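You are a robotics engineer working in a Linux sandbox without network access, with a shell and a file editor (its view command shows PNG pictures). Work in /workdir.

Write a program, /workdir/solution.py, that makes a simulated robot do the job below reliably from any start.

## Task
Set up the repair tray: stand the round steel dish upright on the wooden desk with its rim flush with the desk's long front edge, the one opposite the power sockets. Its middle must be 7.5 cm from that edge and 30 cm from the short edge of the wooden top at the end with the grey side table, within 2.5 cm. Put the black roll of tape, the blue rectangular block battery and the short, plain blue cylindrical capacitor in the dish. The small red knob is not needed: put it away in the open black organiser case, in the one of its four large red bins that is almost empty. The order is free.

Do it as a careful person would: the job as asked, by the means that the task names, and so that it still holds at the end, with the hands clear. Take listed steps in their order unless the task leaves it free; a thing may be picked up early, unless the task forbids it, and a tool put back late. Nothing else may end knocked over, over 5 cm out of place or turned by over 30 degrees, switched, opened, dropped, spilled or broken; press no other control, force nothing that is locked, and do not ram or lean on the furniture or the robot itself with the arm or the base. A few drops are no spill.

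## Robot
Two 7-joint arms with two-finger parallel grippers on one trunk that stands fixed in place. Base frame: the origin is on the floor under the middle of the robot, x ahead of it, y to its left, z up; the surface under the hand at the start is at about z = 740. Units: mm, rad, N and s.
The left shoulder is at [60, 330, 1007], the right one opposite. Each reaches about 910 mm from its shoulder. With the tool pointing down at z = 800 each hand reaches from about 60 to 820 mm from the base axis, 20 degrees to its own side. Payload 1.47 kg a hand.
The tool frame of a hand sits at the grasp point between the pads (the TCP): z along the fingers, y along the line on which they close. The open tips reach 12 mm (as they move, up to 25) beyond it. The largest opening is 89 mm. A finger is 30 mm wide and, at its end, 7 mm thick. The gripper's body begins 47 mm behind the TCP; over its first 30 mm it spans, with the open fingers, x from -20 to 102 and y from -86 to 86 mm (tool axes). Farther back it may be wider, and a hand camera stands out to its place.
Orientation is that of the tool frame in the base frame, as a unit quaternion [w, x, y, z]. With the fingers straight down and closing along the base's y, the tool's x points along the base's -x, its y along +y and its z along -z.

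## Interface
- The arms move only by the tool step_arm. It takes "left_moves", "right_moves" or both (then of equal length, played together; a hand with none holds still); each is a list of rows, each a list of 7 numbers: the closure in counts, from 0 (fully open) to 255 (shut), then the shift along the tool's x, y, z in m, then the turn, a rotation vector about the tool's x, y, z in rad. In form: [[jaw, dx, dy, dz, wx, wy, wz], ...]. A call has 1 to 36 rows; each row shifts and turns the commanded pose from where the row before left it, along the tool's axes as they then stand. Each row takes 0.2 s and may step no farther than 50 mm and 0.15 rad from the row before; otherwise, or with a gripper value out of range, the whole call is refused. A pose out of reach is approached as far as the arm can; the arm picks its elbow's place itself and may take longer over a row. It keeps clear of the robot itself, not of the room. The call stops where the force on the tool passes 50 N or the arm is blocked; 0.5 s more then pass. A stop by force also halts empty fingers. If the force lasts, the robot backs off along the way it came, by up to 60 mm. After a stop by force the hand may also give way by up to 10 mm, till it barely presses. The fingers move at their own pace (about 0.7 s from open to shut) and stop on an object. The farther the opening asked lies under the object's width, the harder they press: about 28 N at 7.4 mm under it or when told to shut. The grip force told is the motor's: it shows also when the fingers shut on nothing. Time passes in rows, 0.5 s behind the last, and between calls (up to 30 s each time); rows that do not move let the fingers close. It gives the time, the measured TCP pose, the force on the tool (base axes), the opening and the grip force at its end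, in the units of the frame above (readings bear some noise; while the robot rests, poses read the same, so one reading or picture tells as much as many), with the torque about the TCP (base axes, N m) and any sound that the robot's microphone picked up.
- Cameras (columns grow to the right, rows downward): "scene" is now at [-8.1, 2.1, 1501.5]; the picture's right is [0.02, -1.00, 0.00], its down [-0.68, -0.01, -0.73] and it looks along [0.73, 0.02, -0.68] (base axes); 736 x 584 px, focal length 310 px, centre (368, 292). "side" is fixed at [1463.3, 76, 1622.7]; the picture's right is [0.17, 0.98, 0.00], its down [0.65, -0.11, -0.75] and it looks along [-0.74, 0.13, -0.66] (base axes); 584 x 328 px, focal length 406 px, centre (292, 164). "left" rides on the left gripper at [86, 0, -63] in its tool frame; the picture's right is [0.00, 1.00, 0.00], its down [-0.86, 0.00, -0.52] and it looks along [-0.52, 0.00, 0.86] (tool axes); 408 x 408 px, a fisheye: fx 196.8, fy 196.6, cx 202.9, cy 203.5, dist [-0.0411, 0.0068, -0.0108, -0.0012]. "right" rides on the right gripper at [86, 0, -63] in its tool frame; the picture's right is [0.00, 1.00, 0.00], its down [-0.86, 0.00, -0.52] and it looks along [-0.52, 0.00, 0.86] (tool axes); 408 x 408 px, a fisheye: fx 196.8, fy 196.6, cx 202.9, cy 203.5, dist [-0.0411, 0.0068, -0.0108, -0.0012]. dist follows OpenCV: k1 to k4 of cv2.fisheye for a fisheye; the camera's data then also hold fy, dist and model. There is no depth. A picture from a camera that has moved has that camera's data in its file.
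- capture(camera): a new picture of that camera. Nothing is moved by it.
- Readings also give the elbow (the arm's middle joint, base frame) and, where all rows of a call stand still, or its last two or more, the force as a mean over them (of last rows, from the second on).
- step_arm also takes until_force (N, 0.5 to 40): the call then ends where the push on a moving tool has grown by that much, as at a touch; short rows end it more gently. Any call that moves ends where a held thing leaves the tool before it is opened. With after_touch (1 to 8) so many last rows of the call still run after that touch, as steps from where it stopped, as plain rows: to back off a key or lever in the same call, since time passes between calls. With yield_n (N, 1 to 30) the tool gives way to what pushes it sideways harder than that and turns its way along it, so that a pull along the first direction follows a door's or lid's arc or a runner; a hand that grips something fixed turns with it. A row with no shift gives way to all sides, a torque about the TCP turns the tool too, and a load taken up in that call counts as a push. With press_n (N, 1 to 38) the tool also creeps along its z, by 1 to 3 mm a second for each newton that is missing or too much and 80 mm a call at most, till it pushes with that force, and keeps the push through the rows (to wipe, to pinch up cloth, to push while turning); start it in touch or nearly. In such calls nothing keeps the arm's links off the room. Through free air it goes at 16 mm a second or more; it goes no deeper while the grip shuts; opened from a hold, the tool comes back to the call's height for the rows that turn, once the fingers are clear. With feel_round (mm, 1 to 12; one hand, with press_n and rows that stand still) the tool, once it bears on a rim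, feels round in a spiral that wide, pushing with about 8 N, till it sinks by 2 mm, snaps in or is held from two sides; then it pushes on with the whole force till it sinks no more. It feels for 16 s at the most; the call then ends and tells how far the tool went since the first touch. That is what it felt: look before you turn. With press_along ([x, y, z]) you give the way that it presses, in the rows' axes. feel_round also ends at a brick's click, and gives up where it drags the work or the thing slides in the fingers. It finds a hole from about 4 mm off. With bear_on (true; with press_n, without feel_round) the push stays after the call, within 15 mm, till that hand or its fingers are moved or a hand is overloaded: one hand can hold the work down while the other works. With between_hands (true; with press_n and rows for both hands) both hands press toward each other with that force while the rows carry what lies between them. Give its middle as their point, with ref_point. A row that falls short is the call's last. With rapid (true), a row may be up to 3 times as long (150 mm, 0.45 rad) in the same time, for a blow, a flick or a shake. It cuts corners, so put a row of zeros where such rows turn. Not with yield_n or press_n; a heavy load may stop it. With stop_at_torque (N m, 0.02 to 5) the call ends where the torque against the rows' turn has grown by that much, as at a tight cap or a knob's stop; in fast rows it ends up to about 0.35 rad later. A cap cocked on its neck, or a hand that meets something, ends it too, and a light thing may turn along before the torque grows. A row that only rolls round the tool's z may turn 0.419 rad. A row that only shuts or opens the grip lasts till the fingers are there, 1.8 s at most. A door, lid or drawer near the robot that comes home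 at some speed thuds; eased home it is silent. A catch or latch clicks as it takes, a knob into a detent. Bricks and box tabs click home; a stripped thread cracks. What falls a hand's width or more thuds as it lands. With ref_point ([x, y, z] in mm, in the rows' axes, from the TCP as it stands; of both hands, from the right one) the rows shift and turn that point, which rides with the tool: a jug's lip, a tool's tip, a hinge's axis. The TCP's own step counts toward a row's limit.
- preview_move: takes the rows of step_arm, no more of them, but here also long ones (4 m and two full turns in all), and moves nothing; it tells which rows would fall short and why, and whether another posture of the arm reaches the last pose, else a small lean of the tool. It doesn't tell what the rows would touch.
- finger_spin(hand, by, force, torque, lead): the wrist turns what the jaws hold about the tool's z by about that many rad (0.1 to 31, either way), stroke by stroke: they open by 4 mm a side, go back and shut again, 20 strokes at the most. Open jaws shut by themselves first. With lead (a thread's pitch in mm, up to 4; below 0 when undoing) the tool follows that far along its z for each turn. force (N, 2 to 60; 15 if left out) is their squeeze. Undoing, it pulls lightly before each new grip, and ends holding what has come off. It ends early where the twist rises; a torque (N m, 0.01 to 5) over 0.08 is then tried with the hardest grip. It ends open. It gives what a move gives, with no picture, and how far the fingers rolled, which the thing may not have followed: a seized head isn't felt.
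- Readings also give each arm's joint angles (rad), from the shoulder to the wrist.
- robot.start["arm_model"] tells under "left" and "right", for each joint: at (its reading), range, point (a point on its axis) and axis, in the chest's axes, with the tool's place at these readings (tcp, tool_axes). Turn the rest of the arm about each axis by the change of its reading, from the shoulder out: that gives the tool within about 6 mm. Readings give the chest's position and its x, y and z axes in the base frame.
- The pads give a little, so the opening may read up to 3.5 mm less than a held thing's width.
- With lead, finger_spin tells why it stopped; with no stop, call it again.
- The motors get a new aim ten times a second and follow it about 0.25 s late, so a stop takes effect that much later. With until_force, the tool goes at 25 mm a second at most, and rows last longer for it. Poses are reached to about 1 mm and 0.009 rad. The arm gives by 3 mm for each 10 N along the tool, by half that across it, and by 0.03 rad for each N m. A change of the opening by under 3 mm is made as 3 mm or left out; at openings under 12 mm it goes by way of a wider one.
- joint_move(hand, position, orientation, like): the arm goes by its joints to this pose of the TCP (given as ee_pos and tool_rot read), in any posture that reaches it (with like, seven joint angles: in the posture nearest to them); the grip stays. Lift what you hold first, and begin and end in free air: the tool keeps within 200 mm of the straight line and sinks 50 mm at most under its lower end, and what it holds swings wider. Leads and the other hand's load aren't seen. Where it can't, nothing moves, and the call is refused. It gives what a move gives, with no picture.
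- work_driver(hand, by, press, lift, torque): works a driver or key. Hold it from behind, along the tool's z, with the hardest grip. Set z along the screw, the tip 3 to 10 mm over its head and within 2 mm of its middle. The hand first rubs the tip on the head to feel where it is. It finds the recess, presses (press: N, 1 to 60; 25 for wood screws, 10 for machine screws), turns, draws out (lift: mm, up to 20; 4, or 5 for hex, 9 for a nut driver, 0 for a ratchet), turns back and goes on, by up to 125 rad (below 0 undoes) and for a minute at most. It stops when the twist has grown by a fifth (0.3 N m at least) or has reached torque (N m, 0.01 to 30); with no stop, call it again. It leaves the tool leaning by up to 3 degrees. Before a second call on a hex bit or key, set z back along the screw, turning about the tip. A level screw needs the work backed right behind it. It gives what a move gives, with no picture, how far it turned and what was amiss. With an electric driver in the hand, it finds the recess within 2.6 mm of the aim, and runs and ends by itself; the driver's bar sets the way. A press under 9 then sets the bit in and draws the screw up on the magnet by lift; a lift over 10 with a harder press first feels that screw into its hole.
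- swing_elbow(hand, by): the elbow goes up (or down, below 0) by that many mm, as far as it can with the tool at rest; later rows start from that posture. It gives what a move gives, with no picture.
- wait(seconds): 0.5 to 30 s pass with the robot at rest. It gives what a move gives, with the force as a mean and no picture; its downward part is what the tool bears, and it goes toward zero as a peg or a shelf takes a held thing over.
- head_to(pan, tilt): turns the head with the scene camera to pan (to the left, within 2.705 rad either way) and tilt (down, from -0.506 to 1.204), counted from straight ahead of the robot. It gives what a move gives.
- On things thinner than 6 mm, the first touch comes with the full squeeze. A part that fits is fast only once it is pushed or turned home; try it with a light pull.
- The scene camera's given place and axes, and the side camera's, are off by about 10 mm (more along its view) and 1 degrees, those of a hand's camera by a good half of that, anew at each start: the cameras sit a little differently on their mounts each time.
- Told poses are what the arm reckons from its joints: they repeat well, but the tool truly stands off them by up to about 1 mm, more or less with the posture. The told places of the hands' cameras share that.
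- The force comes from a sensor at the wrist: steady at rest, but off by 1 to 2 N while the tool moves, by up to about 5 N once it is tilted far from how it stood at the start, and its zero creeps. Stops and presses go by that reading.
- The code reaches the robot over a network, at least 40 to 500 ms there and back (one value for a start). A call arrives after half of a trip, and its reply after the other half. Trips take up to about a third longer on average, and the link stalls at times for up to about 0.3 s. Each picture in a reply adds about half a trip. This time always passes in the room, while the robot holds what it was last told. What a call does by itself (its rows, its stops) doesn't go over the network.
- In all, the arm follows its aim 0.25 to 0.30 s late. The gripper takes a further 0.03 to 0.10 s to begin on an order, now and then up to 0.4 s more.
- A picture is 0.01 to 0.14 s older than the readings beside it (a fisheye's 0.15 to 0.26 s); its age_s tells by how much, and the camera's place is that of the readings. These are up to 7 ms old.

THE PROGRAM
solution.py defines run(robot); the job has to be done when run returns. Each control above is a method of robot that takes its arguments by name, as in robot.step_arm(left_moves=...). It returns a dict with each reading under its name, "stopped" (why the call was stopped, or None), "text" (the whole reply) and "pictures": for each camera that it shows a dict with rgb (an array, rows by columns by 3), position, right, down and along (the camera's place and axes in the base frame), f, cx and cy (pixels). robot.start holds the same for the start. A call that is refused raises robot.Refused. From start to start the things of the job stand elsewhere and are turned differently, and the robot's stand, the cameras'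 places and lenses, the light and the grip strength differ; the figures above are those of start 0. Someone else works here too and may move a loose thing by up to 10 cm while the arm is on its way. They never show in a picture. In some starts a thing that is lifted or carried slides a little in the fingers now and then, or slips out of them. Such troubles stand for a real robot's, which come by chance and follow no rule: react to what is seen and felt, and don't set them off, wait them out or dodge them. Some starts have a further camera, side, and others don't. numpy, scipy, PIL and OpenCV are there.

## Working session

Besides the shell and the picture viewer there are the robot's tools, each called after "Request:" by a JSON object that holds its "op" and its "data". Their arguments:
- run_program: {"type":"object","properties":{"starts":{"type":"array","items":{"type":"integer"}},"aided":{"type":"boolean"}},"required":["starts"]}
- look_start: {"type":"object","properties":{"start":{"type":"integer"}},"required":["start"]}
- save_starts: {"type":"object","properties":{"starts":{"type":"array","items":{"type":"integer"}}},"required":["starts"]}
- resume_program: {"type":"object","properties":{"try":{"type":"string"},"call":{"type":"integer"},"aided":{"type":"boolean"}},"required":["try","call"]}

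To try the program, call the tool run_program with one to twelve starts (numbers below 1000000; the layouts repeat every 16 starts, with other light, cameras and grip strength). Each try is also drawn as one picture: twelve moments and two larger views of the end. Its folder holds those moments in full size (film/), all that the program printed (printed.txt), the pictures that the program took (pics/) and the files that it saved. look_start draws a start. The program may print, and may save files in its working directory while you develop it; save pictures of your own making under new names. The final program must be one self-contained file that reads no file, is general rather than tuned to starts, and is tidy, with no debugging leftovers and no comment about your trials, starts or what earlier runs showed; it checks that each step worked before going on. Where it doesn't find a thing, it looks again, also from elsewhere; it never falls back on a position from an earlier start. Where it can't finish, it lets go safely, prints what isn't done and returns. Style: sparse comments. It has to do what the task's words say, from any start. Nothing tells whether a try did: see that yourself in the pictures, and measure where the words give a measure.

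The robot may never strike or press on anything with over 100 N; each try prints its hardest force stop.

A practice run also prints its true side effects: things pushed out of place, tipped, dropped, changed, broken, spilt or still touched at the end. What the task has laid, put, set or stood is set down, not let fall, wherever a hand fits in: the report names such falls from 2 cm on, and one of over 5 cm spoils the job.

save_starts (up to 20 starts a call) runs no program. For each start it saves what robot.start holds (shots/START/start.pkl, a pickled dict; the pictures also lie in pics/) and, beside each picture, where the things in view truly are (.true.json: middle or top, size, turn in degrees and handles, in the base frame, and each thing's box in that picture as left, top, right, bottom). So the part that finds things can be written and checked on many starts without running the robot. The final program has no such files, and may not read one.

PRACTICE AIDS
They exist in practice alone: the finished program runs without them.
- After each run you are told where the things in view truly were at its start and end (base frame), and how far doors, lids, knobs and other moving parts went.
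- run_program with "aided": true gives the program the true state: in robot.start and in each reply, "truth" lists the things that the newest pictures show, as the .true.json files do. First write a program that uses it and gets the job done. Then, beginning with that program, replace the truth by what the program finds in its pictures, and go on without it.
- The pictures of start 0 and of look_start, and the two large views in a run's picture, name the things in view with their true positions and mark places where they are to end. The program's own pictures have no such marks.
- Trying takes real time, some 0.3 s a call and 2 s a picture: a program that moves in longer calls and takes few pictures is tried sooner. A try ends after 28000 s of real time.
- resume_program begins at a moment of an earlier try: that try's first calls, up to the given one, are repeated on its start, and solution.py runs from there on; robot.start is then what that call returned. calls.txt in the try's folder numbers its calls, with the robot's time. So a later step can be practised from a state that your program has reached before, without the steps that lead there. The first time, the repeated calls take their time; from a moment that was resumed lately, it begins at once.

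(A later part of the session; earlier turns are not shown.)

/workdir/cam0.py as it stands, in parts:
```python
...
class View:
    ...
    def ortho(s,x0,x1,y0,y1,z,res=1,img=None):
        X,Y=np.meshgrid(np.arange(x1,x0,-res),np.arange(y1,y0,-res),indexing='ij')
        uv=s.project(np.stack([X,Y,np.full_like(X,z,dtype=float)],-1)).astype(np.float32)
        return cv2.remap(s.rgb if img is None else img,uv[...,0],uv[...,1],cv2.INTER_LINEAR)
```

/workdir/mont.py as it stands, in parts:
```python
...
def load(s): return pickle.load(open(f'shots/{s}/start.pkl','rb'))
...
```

Request:
{"op": "run_program", "data": {"starts": [0,2,8,10,12,15], "aided": true}}

```text
start 0: the program ran to its end; ended at 77 s after 47 calls; force stops 0; side effects: none; picture: runs/004_start0/film.png
truly, at the start (base frame, mm): steel parts dish middle [510.0, 350.0, 761.0], turned -90.0 degrees; electronics desk top [600.0, 620.0, 740.0], turned -90.0 degrees; insulating tape middle [547.0, 228.0, 749.0], turned -83.0 degrees; parts dish top [510.0, 350.0, 754.0], turned -90.0 degrees; block battery middle [411.0, 137.0, 764.0], turned -174.0 degrees; large capacitor middle [538.0, 77.0, 748.0], turned -98.0 degrees; spare knob middle [652.0, 64.0, 748.0], turned 22.0 degrees; front corner bin top [740.0, -261.0, 744.0], turned -90.0 degrees; push switch bin middle [720.0, -127.0, 765.0], turned -90.0 degrees; front case latch middle [767.0, -93.0, 765.0], turned to 178.0 degrees (shut 0.0, open 178.0); red test lead middle [640.0, 156.0, 746.0]; brass potentiometer bin middle [760.0, -127.0, 765.0], turned -90.0 degrees; new carbon filter middle [765.0, 18.0, 745.0], turned -90.0 degrees; display bin middle [760.0, -181.0, 765.0], turned -90.0 degrees; stepper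 driver board middle [800.0, -120.0, 764.0], turned -89.0 degrees; driver board bin middle [800.0, -127.0, 765.0], turned -90.0 degrees
truly, at the end (base frame, mm): steel parts dish middle [510.0, 350.0, 761.0], turned -90.0 degrees; electronics desk top [600.0, 620.0, 740.0], turned -90.0 degrees; insulating tape middle [547.0, 228.0, 749.0], turned -83.0 degrees; parts dish top [510.0, 350.0, 754.0], turned -90.0 degrees; block battery middle [411.0, 137.0, 764.0], turned -174.0 degrees; large capacitor middle [538.0, 77.0, 748.0], turned -98.0 degrees; spare knob middle [652.0, 64.0, 748.0], turned 22.0 degrees; front corner bin top [740.0, -261.0, 744.0], turned -90.0 degrees; soldering iron middle [656.0, 686.0, 780.0], turned -90.0 degrees; iron stand middle [655.0, 672.0, 763.0], turned -90.0 degrees; tin of brass wool middle [740.0, 665.0, 755.0], turned -90.0 degrees; green rechargeable cell middle [646.0, 450.0, 748.0], turned -90.0 degrees; orange rechargeable cell middle [661.0, 450.0, 748.0], turned -90.0 degrees; blinker kit board middle [720.0, 515.0, 746.0], turned -90.0 degrees; reel of solder middle [757.0, 600.0, 755.0], turned 150.0 degrees; cell tray middle [670.0, 450.0, 744.0], turned -90.0 degrees
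truly, parts that move: front case latch turns from 0 (shut) to 178 (open) degrees: 178 at the start, 178 to 178 on the way, 178 at the end; meter dial turns from 0 (shut) to 270 (open) degrees: 0 at the start, 0 to 0 on the way, 0 at the end
left [ 400  450 1000] 3.44 -> [400.2, 450.1, 1000.3] 3.44 None 5.7 [0.175, -0.435, -0.443, 2.323, -0.192, 1.223, 0.136] [-14.9, 365.9, 1293.0]
right [484.  50. 877.] 3.14 -> [484.3, 50.4, 876.0] 3.14 None 11.0 [0.642, 0.424, 0.103, 1.747, -0.054, 0.976, 0.771] [192.1, -224.9, 1251.8]
right [470.  56. 877.] 1.57 -> [470.3, 56.0, 876.8] 1.57 None 15.5 [0.86, 0.396, -0.122, 1.791, 0.061, 0.951, 2.281] [170.0, -211.8, 1256.9]
right [500.  84. 877.] 4.71 -> [499.9, 83.9, 877.5] 4.72 None 22.2 [0.447, 0.567, 0.391, 1.566, -0.239, 1.058, -0.674] [230.0, -226.1, 1228.1]
right [ 741. -241.  937.] 5.5 -> [739.7, -241.8, 935.8] 5.5 None 26.6 [-0.042, 0.911, 0.384, 0.819, -0.293, 1.456, -2.122] [322.0, -321.1, 1148.0]
right [ 730. -336.  867.] 4.71 -> [729.4, -336.0, 867.7] 4.71 None 30.8 [-0.152, 0.817, 0.241, 1.154, -0.195, 1.192, -1.478] [307.1, -355.0, 1170.8]
right [ 400 -450 1000] 2.84 -> [400.0, -450.9, 998.8] 2.84 None 35.7 [-0.365, -0.387, 0.019, 2.33, 0.01, 1.201, -0.052] [2.9, -307.1, 1298.0]
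left [464. 280. 877.] 3.14 -> [464.0, 280.0, 875.8] 3.14 None 37.6 [0.394, -0.077, -0.267, 2.403, -0.033, 0.819, 0.152] [91.0, 332.1, 1302.9]
left [470. 236. 877.] 1.57 -> [469.9, 236.0, 877.8] 1.57 None 42.1 [0.473, -0.042, -0.248, 2.363, -0.009, 0.813, -1.344] [100.0, 324.1, 1302.2]
left [500. 284. 877.] 4.71 -> [500.1, 284.8, 877.7] 4.72 None 48.9 [0.356, 0.031, -0.255, 2.279, 0.007, 0.833, 1.672] [121.0, 321.0, 1297.9]
left [534. 150. 977.] 3.14 -> [533.1, 150.0, 977.8] 3.14 None 53.3 [0.438, 0.11, -0.077, 1.88, 0.007, 1.147, 0.356] [137.9, 297.8, 1293.1]
left [490. 650. 850.] 1.88 -> [488.7, 650.3, 850.3] 1.88 None 58.1 [-0.279, 0.384, -0.394, 1.923, 0.187, 0.878, -2.026] [203.1, 392.0, 1260.9]
left [490. 650. 850.] 1.88 -> [489.4, 648.9, 850.1] 1.89 None 61.5 [-0.272, 0.375, -0.396, 1.941, 0.183, 0.855, -2.018] [201.0, 391.1, 1262.0]
left [490. 650. 850.] 1.88 -> [490.4, 650.4, 850.2] 1.89 None 64.8 [-0.281, 0.382, -0.393, 1.929, 0.192, 0.867, -2.026] [203.0, 392.0, 1260.9]
left [490. 650. 850.] 1.88 -> [489.2, 650.2, 850.2] 1.88 None 68.2 [-0.281, 0.38, -0.393, 1.932, 0.19, 0.866, -2.035] [202.1, 391.8, 1261.0]
left [490. 650. 850.] 1.88 -> [490.3, 649.5, 849.2] 1.89 None 71.5 [-0.279, 0.382, -0.393, 1.932, 0.192, 0.864, -2.025] [203.1, 392.0, 1260.9]
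left [490. 650. 850.] 1.88 -> [490.6, 650.8, 850.3] 1.88 None 74.8 [-0.283, 0.382, -0.391, 1.927, 0.19, 0.867, -2.035] [203.1, 392.0, 1260.9]

start 2: the program ran to its end; ended at 51 s after 29 calls; force stops 0; side effects: none; picture: runs/004_start2/film.png
truly, at the start (base frame, mm): steel parts dish middle [410.0, 350.0, 761.0], turned -90.0 degrees; electronics desk top [500.0, 620.0, 740.0], turned -90.0 degrees; insulating tape middle [364.0, 90.0, 749.0], turned -12.0 degrees; parts dish top [410.0, 350.0, 754.0], turned -90.0 degrees; block battery middle [442.0, 108.0, 764.0], turned 65.0 degrees; large capacitor middle [485.0, 130.0, 748.0], turned -159.0 degrees; spare knob middle [288.0, 36.0, 748.0], turned -135.0 degrees; front corner bin top [640.0, -261.0, 744.0], turned -90.0 degrees; green rechargeable cell middle [546.0, 450.0, 748.0], turned -90.0 degrees; orange rechargeable cell middle [561.0, 450.0, 748.0], turned -90.0 degrees; blue rechargeable cell middle [576.0, 450.0, 748.0], turned -90.0 degrees; cell tray middle [570.0, 450.0, 744.0], turned -90.0 degrees; purple rechargeable cell middle [591.0, 450.0, 748.0], turned -90.0 degrees; blinker kit board middle [620.0, 515.0, 746.0], turned -90.0 degrees; red probe middle [528.0, 335.0, 745.0], turned -90.0 degrees; black probe middle [570.0, 335.0, 745.0], turned -90.0 degrees
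truly, at the end (base frame, mm): steel parts dish middle [410.0, 350.0, 761.0], turned -90.0 degrees; electronics desk top [500.0, 620.0, 740.0], turned -90.0 degrees; insulating tape middle [364.0, 90.0, 749.0], turned -12.0 degrees; parts dish top [410.0, 350.0, 754.0], turned -90.0 degrees; block battery middle [442.0, 108.0, 764.0], turned 65.0 degrees; large capacitor middle [485.0, 130.0, 748.0], turned -159.0 degrees; spare knob middle [288.0, 36.0, 748.0], turned -135.0 degrees; front corner bin top [640.0, -261.0, 744.0], turned -90.0 degrees; red test lead middle [540.0, 156.0, 746.0]; red test lead plug middle [610.0, 140.0, 779.0], turned -90.0 degrees; black test lead plug middle [610.0, 170.0, 779.0], turned -90.0 degrees; black test lead middle [602.0, 222.0, 746.0]; meter dial middle [660.0, 155.0, 778.0], turned to 0.0 degrees (shut 0.0, open 270.0); red probe middle [528.0, 335.0, 745.0], turned -90.0 degrees; black probe middle [570.0, 335.0, 745.0], turned -90.0 degrees; multimeter middle [670.0, 155.0, 758.0], turned -90.0 degrees
truly, parts that move: meter dial turns from 0 (shut) to 270 (open) degrees: 0 at the start, 0 to 0 on the way, 0 at the end
left [ 400  450 1000] 3.44 -> [399.6, 450.5, 1000.2] 3.44 None 4.8 [-0.103, -0.401, -0.206, 2.33, -0.087, 1.206, 0.038] [-8.0, 334.1, 1297.0]
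right [384.  50. 877.] 3.14 -> [384.1, 50.1, 877.0] 3.14 None 10.0 [0.682, 0.209, 0.19, 2.056, -0.049, 0.883, 0.902] [140.1, -252.0, 1283.1]
right [370.  56. 877.] 1.57 -> [369.6, 55.7, 877.2] 1.58 None 14.2 [0.831, 0.188, 0.068, 2.08, -0.019, 0.873, 2.473] [129.1, -249.2, 1284.9]
right [400.  84. 877.] 4.71 -> [399.8, 84.0, 877.5] 4.72 None 20.5 [0.536, 0.333, 0.38, 1.908, -0.154, 0.927, -0.583] [172.1, -241.0, 1268.2]
right [ 641. -241.  937.] 5.5 -> [639.4, -241.2, 935.8] 5.49 None 25.2 [-0.054, 0.426, 0.25, 1.581, -0.105, 1.148, -2.133] [227.9, -326.0, 1253.1]
right [ 630. -336.  867.] 4.71 -> [630.1, -335.9, 867.0] 4.71 None 28.3 [-0.084, 0.435, 0.087, 1.759, -0.049, 0.949, -1.546] [230.9, -340.1, 1251.0]
right [ 400 -450 1000] 2.84 -> [401.1, -451.7, 999.9] 2.85 None 33.7 [-0.255, -0.389, -0.079, 2.33, -0.031, 1.197, -0.023] [-2.0, -317.9, 1297.9]
left [364. 280. 877.] 3.14 -> [364.1, 279.1, 877.1] 3.14 None 35.5 [0.126, -0.428, 0.044, 2.731, 0.019, 0.84, 0.154] [-13.8, 336.9, 1294.9]
left [370. 236. 877.] 1.57 -> [369.8, 236.5, 877.3] 1.57 None 39.7 [0.449, -0.375, -0.159, 2.686, -0.075, 0.826, -1.225] [10.0, 363.0, 1299.1]
left [400. 284. 877.] 4.71 -> [400.4, 283.7, 877.6] 4.71 None 46.0 [-0.115, -0.307, 0.25, 2.623, 0.108, 0.815, 1.62] [21.0, 313.0, 1302.0]
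left [434. 150. 977.] 3.14 -> [433.9, 149.9, 977.1] 3.14 None 50.2 [0.183, -0.192, 0.251, 2.21, 0.047, 1.121, 0.408] [52.0, 318.1, 1303.8]

start 8: the program ran to its end; ended at 55 s after 29 calls; force stops 0; side effects: none; picture: runs/004_start8/film.png
truly, at the start (base frame, mm): steel parts dish middle [510.0, 250.0, 761.0], turned -90.0 degrees; electronics desk top [600.0, 520.0, 740.0], turned -90.0 degrees; insulating tape middle [400.0, -13.0, 749.0], turned -32.0 degrees; parts dish top [510.0, 250.0, 754.0], turned -90.0 degrees; block battery middle [562.0, 18.0, 764.0], turned -77.0 degrees; large capacitor middle [576.0, 142.0, 748.0], turned 178.0 degrees; spare knob middle [475.0, 46.0, 748.0], turned -123.0 degrees; front corner bin top [740.0, -361.0, 744.0], turned -90.0 degrees; red probe middle [628.0, 235.0, 745.0], turned -90.0 degrees; black probe middle [670.0, 235.0, 745.0], turned -90.0 degrees; green rechargeable cell middle [646.0, 350.0, 748.0], turned -90.0 degrees; orange rechargeable cell middle [661.0, 350.0, 748.0], turned -90.0 degrees; blue rechargeable cell middle [676.0, 350.0, 748.0], turned -90.0 degrees; cell tray middle [670.0, 350.0, 744.0], turned -90.0 degrees; purple rechargeable cell middle [691.0, 350.0, 748.0], turned -90.0 degrees; red test lead middle [640.0, 56.0, 746.0]
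truly, at the end (base frame, mm): steel parts dish middle [510.0, 250.0, 761.0], turned -90.0 degrees; electronics desk top [600.0, 520.0, 740.0], turned -90.0 degrees; insulating tape middle [400.0, -13.0, 749.0], turned -32.0 degrees; parts dish top [510.0, 250.0, 754.0], turned -90.0 degrees; block battery middle [562.0, 18.0, 764.0], turned -77.0 degrees; large capacitor middle [576.0, 142.0, 748.0], turned 178.0 degrees; spare knob middle [475.0, 46.0, 748.0], turned -123.0 degrees; front corner bin top [740.0, -361.0, 744.0], turned -90.0 degrees; red test lead middle [640.0, 56.0, 746.0]; red test lead plug middle [710.0, 40.0, 779.0], turned -90.0 degrees; black test lead plug middle [710.0, 70.0, 779.0], turned -90.0 degrees; black test lead middle [702.0, 122.0, 746.0]; meter dial middle [760.0, 55.0, 778.0], turned to 0.0 degrees (shut 0.0, open 270.0); red probe middle [628.0, 235.0, 745.0], turned -90.0 degrees; black probe middle [670.0, 235.0, 745.0], turned -90.0 degrees; multimeter middle [770.0, 55.0, 758.0], turned -90.0 degrees
truly, parts that move: meter dial turns from 0 (shut) to 270 (open) degrees: 0 at the start, 0 to 0 on the way, 0 at the end; front case latch turns from 0 (shut) to 178 (open) degrees: 178 at the start, 178 to 178 on the way, 178 at the end
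left [ 400  450 1000] 3.44 -> [399.5, 450.4, 1000.6] 3.44 None 5.7 [0.267, -0.457, -0.522, 2.321, -0.232, 1.234, 0.171] [-19.1, 379.0, 1290.0]
right [484. -50. 877.] 3.14 -> [484.1, -49.8, 878.8] 3.14 None 11.0 [0.883, 0.239, -0.318, 2.025, 0.099, 0.892, 0.513] [146.9, -249.2, 1280.1]
right [470. -44. 877.] 1.57 -> [469.6, -44.2, 877.0] 1.57 None 15.5 [1.044, 0.225, -0.452, 2.059, 0.117, 0.881, 2.098] [135.9, -244.9, 1281.9]
right [500. -16. 877.] 4.71 -> [499.8, -15.5, 876.7] 4.72 None 22.2 [0.658, 0.33, -0.044, 1.887, 0.023, 0.927, -0.97] [176.0, -243.1, 1267.2]
right [ 741. -341.  937.] 5.5 -> [740.6, -341.5, 937.7] 5.5 None 27.3 [0.023, 0.848, -0.082, 0.881, 0.059, 1.414, -2.395] [314.0, -328.0, 1161.9]
right [ 730. -436.  867.] 4.71 -> [730.0, -436.2, 866.9] 4.71 None 30.7 [-0.017, 0.862, -0.248, 1.079, 0.206, 1.223, -1.819] [315.0, -348.0, 1159.0]
right [ 400 -450 1000] 2.84 -> [399.8, -450.2, 999.4] 2.84 None 35.8 [0.171, -0.44, -0.438, 2.33, -0.197, 1.216, 0.136] [-16.9, -366.2, 1291.9]
left [464. 180. 877.] 3.14 -> [465.3, 180.2, 876.1] 3.14 None 38.1 [0.588, 0.005, -0.234, 2.314, 0.0, 0.827, 0.356] [110.1, 311.2, 1300.0]
left [470. 136. 877.] 1.57 -> [470.1, 136.2, 877.9] 1.57 None 42.6 [0.583, 0.058, -0.143, 2.251, 0.01, 0.822, -1.14] [121.2, 298.0, 1297.0]
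left [500. 184. 877.] 4.71 -> [498.8, 184.1, 877.3] 4.72 None 49.2 [0.59, 0.099, -0.274, 2.201, 0.035, 0.852, 1.869] [133.9, 298.1, 1294.2]
left [534.  50. 977.] 3.14 -> [534.2, 49.4, 977.5] 3.14 None 53.8 [0.585, 0.267, -0.056, 1.674, 0.01, 1.201, 0.524] [167.9, 261.9, 1275.8]

start 10: the program ran to its end; ended at 53 s after 29 calls; force stops 0; side effects: none; picture: runs/004_start10/film.png
truly, at the start (base frame, mm): steel parts dish middle [460.0, 250.0, 761.0], turned -90.0 degrees; electronics desk top [550.0, 520.0, 740.0], turned -90.0 degrees; insulating tape middle [451.0, 99.0, 749.0], turned -121.0 degrees; parts dish top [460.0, 250.0, 754.0], turned -90.0 degrees; block battery middle [339.0, -22.0, 764.0], turned -72.0 degrees; large capacitor middle [529.0, -34.0, 748.0], turned -145.0 degrees; spare knob middle [391.0, -28.0, 748.0], turned 67.0 degrees; front corner bin top [690.0, -361.0, 744.0], turned -90.0 degrees; green rechargeable cell middle [596.0, 350.0, 748.0], turned -90.0 degrees; orange rechargeable cell middle [611.0, 350.0, 748.0], turned -90.0 degrees; blue rechargeable cell middle [626.0, 350.0, 748.0], turned -90.0 degrees; purple rechargeable cell middle [641.0, 350.0, 748.0], turned -90.0 degrees; cell tray middle [620.0, 350.0, 744.0], turned -90.0 degrees; red probe middle [578.0, 235.0, 745.0], turned -90.0 degrees; blinker kit board middle [670.0, 415.0, 746.0], turned -90.0 degrees; black probe middle [620.0, 235.0, 745.0], turned -90.0 degrees
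truly, at the end (base frame, mm): steel parts dish middle [460.0, 250.0, 761.0], turned -90.0 degrees; electronics desk top [550.0, 520.0, 740.0], turned -90.0 degrees; insulating tape middle [451.0, 99.0, 749.0], turned -121.0 degrees; parts dish top [460.0, 250.0, 754.0], turned -90.0 degrees; block battery middle [339.0, -22.0, 764.0], turned -72.0 degrees; large capacitor middle [529.0, -34.0, 748.0], turned -145.0 degrees; spare knob middle [391.0, -28.0, 748.0], turned 67.0 degrees; front corner bin top [690.0, -361.0, 744.0], turned -90.0 degrees; red test lead middle [590.0, 56.0, 746.0]; red test lead plug middle [660.0, 40.0, 779.0], turned -90.0 degrees; black test lead plug middle [660.0, 70.0, 779.0], turned -90.0 degrees; black test lead middle [652.0, 122.0, 746.0]; meter dial middle [710.0, 55.0, 778.0], turned to 0.0 degrees (shut 0.0, open 270.0); red probe middle [578.0, 235.0, 745.0], turned -90.0 degrees; black probe middle [620.0, 235.0, 745.0], turned -90.0 degrees; multimeter middle [720.0, 55.0, 758.0], turned -90.0 degrees
truly, parts that move: meter dial turns from 0 (shut) to 270 (open) degrees: 0 at the start, 0 to 0 on the way, 0 at the end
left [ 400  450 1000] 3.44 -> [399.8, 450.0, 999.2] 3.44 None 5.0 [-0.939, -0.457, 0.511, 2.328, 0.236, 1.225, -0.251] [29.0, 243.9, 1289.9]
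right [434. -50. 877.] 3.14 -> [433.6, -50.6, 877.8] 3.14 None 10.3 [0.614, 0.105, 0.028, 2.187, -0.003, 0.852, 0.651] [127.0, -280.9, 1293.0]
right [420. -44. 877.] 1.57 -> [419.9, -44.0, 876.7] 1.58 None 14.8 [0.688, 0.084, -0.016, 2.218, 0.0, 0.84, 2.238] [120.0, -282.0, 1295.0]
right [450. -16. 877.] 4.71 -> [450.3, -15.7, 876.6] 4.71 None 21.4 [0.518, 0.211, 0.166, 2.056, -0.042, 0.878, -0.864] [152.9, -266.9, 1283.1]
right [ 691. -341.  937.] 5.5 -> [689.7, -340.5, 937.8] 5.5 None 25.7 [-0.051, 0.586, 0.045, 1.314, -0.024, 1.246, -2.361] [265.9, -338.2, 1221.9]
right [ 680. -436.  867.] 4.71 -> [680.9, -437.3, 867.6] 4.71 None 28.9 [-0.068, 0.637, -0.14, 1.445, 0.096, 1.061, -1.798] [274.9, -351.9, 1212.1]
right [ 400 -450 1000] 2.84 -> [399.4, -448.4, 999.3] 2.84 None 33.8 [0.0, -0.415, -0.288, 2.337, -0.127, 1.204, 0.08] [-11.8, -344.9, 1295.0]
left [414. 180. 877.] 3.14 -> [413.0, 180.1, 876.0] 3.14 None 36.1 [-0.721, -0.33, 1.105, 2.471, 0.386, 0.867, 0.103] [37.0, 247.1, 1292.0]
left [420. 136. 877.] 1.57 -> [420.2, 136.1, 876.8] 1.56 None 40.6 [-0.44, -0.122, 0.927, 2.402, 0.133, 0.817, -1.185] [74.0, 290.0, 1302.0]
left [450. 184. 877.] 4.71 -> [449.3, 184.1, 877.7] 4.72 None 47.3 [-1.066, -0.298, 1.393, 2.361, 0.391, 0.876, 1.634] [68.2, 237.0, 1289.8]
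left [484.  50. 977.] 3.14 -> [484.3, 50.7, 976.5] 3.14 None 51.8 [-1.487, -0.276, 1.962, 1.866, 0.272, 1.178, 0.382] [100.1, 227.0, 1283.9]

start 12: the program ran to its end; ended at 51 s after 29 calls; force stops 0; side effects: none; picture: runs/004_start12/film.png
truly, at the start (base frame, mm): steel parts dish middle [410.0, 250.0, 761.0], turned -90.0 degrees; electronics desk top [500.0, 520.0, 740.0], turned -90.0 degrees; insulating tape middle [344.0, 70.0, 749.0], turned -6.0 degrees; parts dish top [410.0, 250.0, 754.0], turned -90.0 degrees; block battery middle [294.0, -84.0, 764.0], turned 105.0 degrees; large capacitor middle [285.0, -18.0, 748.0], turned -43.0 degrees; spare knob middle [543.0, -39.0, 748.0], turned 137.0 degrees; front corner bin top [640.0, -361.0, 744.0], turned -90.0 degrees; push switch bin middle [620.0, -227.0, 765.0], turned -90.0 degrees; front case latch middle [667.0, -193.0, 765.0], turned to 178.0 degrees (shut 0.0, open 178.0); brass potentiometer bin middle [660.0, -227.0, 765.0], turned -90.0 degrees; red test lead middle [540.0, 56.0, 746.0]; new carbon filter middle [665.0, -82.0, 745.0], turned -90.0 degrees; display bin middle [660.0, -281.0, 765.0], turned -90.0 degrees; driver board bin middle [700.0, -227.0, 765.0], turned -90.0 degrees; meter dial middle [660.0, 55.0, 778.0], turned to 0.0 degrees (shut 0.0, open 270.0)
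truly, at the end (base frame, mm): steel parts dish middle [410.0, 250.0, 761.0], turned -90.0 degrees; electronics desk top [500.0, 520.0, 740.0], turned -90.0 degrees; insulating tape middle [344.0, 70.0, 749.0], turned -6.0 degrees; parts dish top [410.0, 250.0, 754.0], turned -90.0 degrees; block battery middle [294.0, -84.0, 764.0], turned 105.0 degrees; large capacitor middle [285.0, -18.0, 748.0], turned -43.0 degrees; spare knob middle [543.0, -39.0, 748.0], turned 137.0 degrees; front corner bin top [640.0, -361.0, 744.0], turned -90.0 degrees; red test lead middle [540.0, 56.0, 746.0]; red test lead plug middle [610.0, 40.0, 779.0], turned -90.0 degrees; black test lead plug middle [610.0, 70.0, 779.0], turned -90.0 degrees; black test lead middle [602.0, 122.0, 746.0]; meter dial middle [660.0, 55.0, 778.0], turned to 0.0 degrees (shut 0.0, open 270.0); red probe middle [528.0, 235.0, 745.0], turned -90.0 degrees; black probe middle [570.0, 235.0, 745.0], turned -90.0 degrees; multimeter middle [670.0, 55.0, 758.0], turned -90.0 degrees
truly, parts that move: front case latch turns from 0 (shut) to 178 (open) degrees: 178 at the start, 178 to 178 on the way, 178 at the end; meter dial turns from 0 (shut) to 270 (open) degrees: 0 at the start, 0 to 0 on the way, 0 at the end
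left [ 400  450 1000] 3.44 -> [400.1, 450.0, 1001.0] 3.44 None 5.6 [0.052, -0.417, -0.337, 2.325, -0.145, 1.215, 0.091] [-12.0, 351.0, 1295.1]
right [384. -50. 877.] 3.14 -> [384.2, -50.6, 876.0] 3.14 None 10.8 [1.141, -0.01, -0.429, 2.334, -0.007, 0.82, 0.723] [98.0, -298.8, 1300.0]
right [370. -44. 877.] 1.57 -> [369.1, -43.7, 877.4] 1.57 None 15.0 [1.084, -0.037, -0.335, 2.358, -0.017, 0.819, 2.328] [93.8, -304.1, 1301.9]
right [400. -16. 877.] 4.71 -> [400.4, -15.9, 877.1] 4.72 None 21.3 [0.937, 0.094, -0.195, 2.206, 0.03, 0.841, -0.855] [114.8, -272.2, 1294.0]
right [ 641. -341.  937.] 5.5 -> [639.2, -342.2, 938.0] 5.49 None 25.3 [0.365, 0.431, -0.473, 1.606, 0.211, 1.159, -2.506] [222.1, -293.9, 1254.0]
right [ 630. -436.  867.] 4.71 -> [630.2, -436.6, 868.0] 4.71 None 28.2 [0.332, 0.546, -0.621, 1.705, 0.365, 1.004, -1.988] [247.9, -296.9, 1235.0]
right [ 400 -450 1000] 2.84 -> [399.3, -450.1, 999.2] 2.84 None 32.8 [0.436, -0.518, -0.653, 2.328, -0.326, 1.248, 0.257] [-24.9, -405.1, 1281.9]
left [364. 180. 877.] 3.14 -> [364.5, 179.4, 876.9] 3.15 None 35.1 [0.367, -0.312, 0.094, 2.639, 0.038, 0.812, 0.433] [20.0, 340.1, 1301.9]
left [370. 136. 877.] 1.57 -> [369.6, 136.6, 876.7] 1.57 None 39.2 [0.595, -0.215, -0.037, 2.548, -0.014, 0.812, -1.005] [52.0, 338.0, 1303.9]
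left [400. 184. 877.] 4.71 -> [400.6, 183.7, 876.9] 4.72 None 45.6 [0.164, -0.206, 0.239, 2.536, 0.07, 0.805, 1.923] [48.1, 318.9, 1304.1]
left [434.  50. 977.] 3.14 -> [433.2, 49.3, 976.3] 3.13 None 49.7 [0.354, -0.01, 0.29, 2.025, 0.002, 1.131, 0.635] [98.9, 300.0, 1300.9]

start 15: the program ran to its end; ended at 51 s after 29 calls; force stops 0; side effects: none; picture: runs/004_start15/film.png
truly, at the start (base frame, mm): steel parts dish middle [460.0, 300.0, 761.0], turned -90.0 degrees; electronics desk top [550.0, 570.0, 740.0], turned -90.0 degrees; insulating tape middle [465.0, 97.0, 749.0], turned 101.0 degrees; parts dish top [460.0, 300.0, 754.0], turned -90.0 degrees; block battery middle [623.0, -7.0, 764.0], turned 172.0 degrees; large capacitor middle [458.0, 6.0, 748.0], turned 146.0 degrees; spare knob middle [385.0, -25.0, 748.0], turned 148.0 degrees; front corner bin top [690.0, -311.0, 744.0], turned -90.0 degrees; red probe middle [578.0, 285.0, 745.0], turned -90.0 degrees; push switch bin middle [670.0, -177.0, 765.0], turned -90.0 degrees; red test lead middle [590.0, 106.0, 746.0]; front case latch middle [717.0, -143.0, 765.0], turned to 178.0 degrees (shut 0.0, open 178.0); black probe middle [620.0, 285.0, 745.0], turned -90.0 degrees; brass potentiometer bin middle [710.0, -177.0, 765.0], turned -90.0 degrees; green rechargeable cell middle [596.0, 400.0, 748.0], turned -90.0 degrees; new carbon filter middle [715.0, -32.0, 745.0], turned -90.0 degrees
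truly, at the end (base frame, mm): steel parts dish middle [460.0, 300.0, 761.0], turned -90.0 degrees; electronics desk top [550.0, 570.0, 740.0], turned -90.0 degrees; insulating tape middle [465.0, 97.0, 749.0], turned 101.0 degrees; parts dish top [460.0, 300.0, 754.0], turned -90.0 degrees; block battery middle [623.0, -7.0, 764.0], turned 172.0 degrees; large capacitor middle [458.0, 6.0, 748.0], turned 146.0 degrees; spare knob middle [385.0, -25.0, 748.0], turned 148.0 degrees; front corner bin top [690.0, -311.0, 744.0], turned -90.0 degrees; red test lead middle [590.0, 106.0, 746.0]; red test lead plug middle [660.0, 90.0, 779.0], turned -90.0 degrees; black test lead plug middle [660.0, 120.0, 779.0], turned -90.0 degrees; black test lead middle [652.0, 172.0, 746.0]; meter dial middle [710.0, 105.0, 778.0], turned to 0.0 degrees (shut 0.0, open 270.0); red probe middle [578.0, 285.0, 745.0], turned -90.0 degrees; black probe middle [620.0, 285.0, 745.0], turned -90.0 degrees; multimeter middle [720.0, 105.0, 758.0], turned -90.0 degrees
truly, parts that move: front case latch turns from 0 (shut) to 178 (open) degrees: 178 at the start, 178 to 178 on the way, 178 at the end; meter dial turns from 0 (shut) to 270 (open) degrees: 0 at the start, 0 to 0 on the way, 0 at the end
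left [ 400  450 1000] 3.44 -> [399.9, 450.1, 999.5] 3.44 None 5.7 [0.398, -0.49, -0.623, 2.318, -0.295, 1.248, 0.23] [-21.1, 397.0, 1285.0]
right [434.   0. 877.] 3.14 -> [434.5, 0.2, 876.6] 3.14 None 10.9 [0.593, 0.206, 0.136, 2.065, -0.038, 0.873, 0.756] [147.9, -262.1, 1283.0]
right [420.   6. 877.] 1.57 -> [419.6, 5.9, 875.9] 1.57 None 15.1 [0.735, 0.182, 0.016, 2.096, -0.003, 0.86, 2.321] [136.8, -259.0, 1286.1]
right [450.  34. 877.] 4.71 -> [449.9, 34.1, 875.5] 4.71 None 21.4 [0.408, 0.333, 0.375, 1.911, -0.155, 0.93, -0.71] [183.0, -256.1, 1268.0]
right [ 691. -291.  937.] 5.5 -> [691.9, -290.4, 937.0] 5.5 None 25.4 [-0.105, 0.607, 0.237, 1.3, -0.133, 1.25, -2.224] [269.0, -339.0, 1218.1]
right [ 680. -386.  867.] 4.71 -> [680.0, -386.6, 866.6] 4.71 None 28.3 [-0.145, 0.614, 0.072, 1.475, -0.051, 1.056, -1.628] [269.9, -357.0, 1215.9]
right [ 400 -450 1000] 2.84 -> [399.3, -450.5, 998.4] 2.84 None 32.9 [-0.237, -0.398, -0.093, 2.34, -0.037, 1.192, -0.01] [-4.8, -319.0, 1297.1]
left [414. 230. 877.] 3.14 -> [414.5, 229.8, 877.4] 3.14 None 35.1 [0.681, -0.225, -0.405, 2.539, -0.113, 0.813, 0.363] [58.9, 357.9, 1303.1]
left [420. 186. 877.] 1.57 -> [421.0, 186.0, 877.5] 1.57 None 39.2 [0.923, -0.168, -0.539, 2.477, -0.124, 0.806, -1.096] [78.9, 350.0, 1302.8]
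left [450. 234. 877.] 4.71 -> [450.0, 234.1, 877.4] 4.72 None 45.5 [0.559, -0.099, -0.316, 2.423, -0.038, 0.819, 1.847] [86.1, 332.8, 1303.8]
left [484. 100. 977.] 3.14 -> [482.8, 99.1, 977.2] 3.14 None 49.7 [0.689, 0.033, -0.192, 1.972, 0.005, 1.134, 0.489] [114.0, 299.0, 1298.0]
```

```bash
cd /workdir; cat > v3.py <<'E'
import pickle,cv2,numpy as np,json,glob
from cam0 import *
np.set_printoptions(precision=2,suppress=True,linewidth=200)
def truth(s):
    T={}
    for f in glob.glob(f'shots/{s}/pics/*.true.json'):
        for t in json.load(open(f))['things']: T[t['name']]=t
    return T
def chroma(rgb):
    l=np.log(rgb.astype(np.float32)+6); return np.stack([l[...,0]-l[...,2],l[...,0]+l[...,2]-2*l[...,1],l.mean(-1)],-1)
for s in range(16):
    d=pickle.load(open(f'shots/{s}/start.pkl','rb'));t=truth(s)['electronics desk']['top'];O=np.array([t[0]-250,t[1]-670])
    o=[]
    for c in('scene','left','right'):
        v=View(d['pictures'][c])
        a=chroma(v.ortho(O[0]+30,O[0]+230,O[1]+30,O[1]+300,740,2)).reshape(-1,3)
        m=np.median(a,0);sd=1.48*np.median(abs(a-m),0)
        f=chroma(v.ortho(O[0]+30,O[0]+230,O[1]-200,O[1]-40,740,2)).reshape(-1,3)
        o+=[m,sd[:2],np.median(f,0)[:2]]
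    print(s,*o)
D=pickle.load(open('runs/004_start0/log.pkl','rb'))
ims=[]
for l in D['log']:
    if l['tag'].startswith('jaw'):
        v=View(l['pic']);q=l['rot'];R=Ro.from_quat(q[1:]+q[:1])
        ims.append(l['pic']['rgb'])
cv2.imwrite('view/a.png',np.vstack([np.hstack(ims[:3]),np.hstack(ims[3:])])[...,::-1])
E
python3 v3.py
```

```text
0 [ 0.6  -0.14  4.66] [0.03 0.02] [0.15 0.04] [ 0.47 -0.18  4.82] [0.05 0.02] [ 0.1  -0.02] [ 0.56 -0.15  4.83] [0.02 0.02] [0.17 0.  ]
1 [ 0.69 -0.17  4.72] [0.04 0.03] [0.26 0.02] [ 0.53 -0.11  5.1 ] [0.05 0.02] [0.22 0.02] [ 0.51 -0.15  4.96] [0.03 0.02] [0.13 0.01]
2 [ 0.54 -0.14  4.7 ] [0.04 0.03] [0.1  0.04] [ 0.55 -0.13  4.78] [0.06 0.02] [0.15 0.04] [ 0.44 -0.15  4.67] [0.03 0.03] [ 0.06 -0.  ]
3 [ 0.64 -0.09  5.08] [0.03 0.01] [0.18 0.14] [ 0.62 -0.13  5.1 ] [0.03 0.02] [0.27 0.04] [ 0.68 -0.14  4.97] [0.03 0.02] [0.26 0.06]
4 [ 0.6  -0.2   4.63] [0.04 0.03] [ 0.17 -0.01] [ 0.59 -0.19  4.87] [0.04 0.02] [ 0.23 -0.04] [ 0.56 -0.17  4.75] [0.03 0.02] [ 0.18 -0.02]
5 [ 0.44 -0.11  4.78] [0.03 0.03] [0.   0.05] [ 0.38 -0.08  4.87] [0.04 0.02] [0. 0.] [ 0.45 -0.09  4.99] [0.04 0.02] [0.06 0.06]
6 [ 0.55 -0.13  4.71] [0.02 0.03] [0.09 0.06] [ 0.46 -0.15  4.89] [0.04 0.02] [ 0.11 -0.  ] [ 0.55 -0.14  4.89] [0.03 0.03] [0.15 0.02]
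7 [ 0.63 -0.16  4.73] [0.03 0.03] [0.16 0.04] [ 0.66 -0.16  4.72] [0.06 0.03] [0.28 0.  ] [ 0.68 -0.13  4.92] [0.04 0.03] [0.31 0.03]
8 [ 0.59 -0.13  5.15] [0.03 0.01] [0.18 0.07] [ 0.49 -0.12  5.23] [0.04 0.02] [0.2  0.02] [ 0.57 -0.14  5.1 ] [0.04 0.01] [0.16 0.04]
9 [ 0.57 -0.13  4.86] [0.05 0.02] [0.14 0.04] [ 0.43 -0.15  4.98] [0.06 0.03] [ 0.07 -0.  ] [ 0.52 -0.12  4.87] [0.06 0.02] [0.13 0.03]
10 [ 0.59 -0.13  4.87] [0.03 0.03] [0.15 0.06] [ 0.53 -0.11  4.96] [0.04 0.03] [0. 0.] [ 0.52 -0.15  4.9 ] [0.03 0.03] [0.12 0.02]
11 [ 0.6  -0.12  4.53] [0.03 0.02] [0.12 0.07] [ 0.57 -0.14  4.75] [0.03 0.03] [0.2  0.03] [ 0.61 -0.16  4.66] [0.02 0.02] [0.19 0.01]
12 [ 0.33 -0.12  4.69] [0.03 0.02] [-0.08  0.03] [ 0.41 -0.06  4.8 ] [0.07 0.03] [0.08 0.07] [ 0.52 -0.08  4.62] [0.04 0.03] [0.14 0.05]
13 [ 0.51 -0.16  4.74] [0.03 0.02] [0.06 0.02] [ 0.58 -0.11  4.78] [0.06 0.02] [0.24 0.04] [ 0.51 -0.16  4.93] [0.03 0.02] [ 0.12 -0.01]
14 [ 0.5  -0.16  4.86] [0.05 0.03] [0.06 0.02] [ 0.49 -0.13  4.88] [0.05 0.03] [0.11 0.  ] [ 0.49 -0.13  4.9 ] [0.04 0.02] [0.11 0.01]
15 [ 0.56 -0.17  4.78] [0.03 0.03] [0.08 0.04] [ 0.55 -0.18  4.88] [0.04 0.02] [ 0.16 -0.01] [ 0.59 -0.16  4.85] [0.03 0.02] [0.18 0.01]
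```

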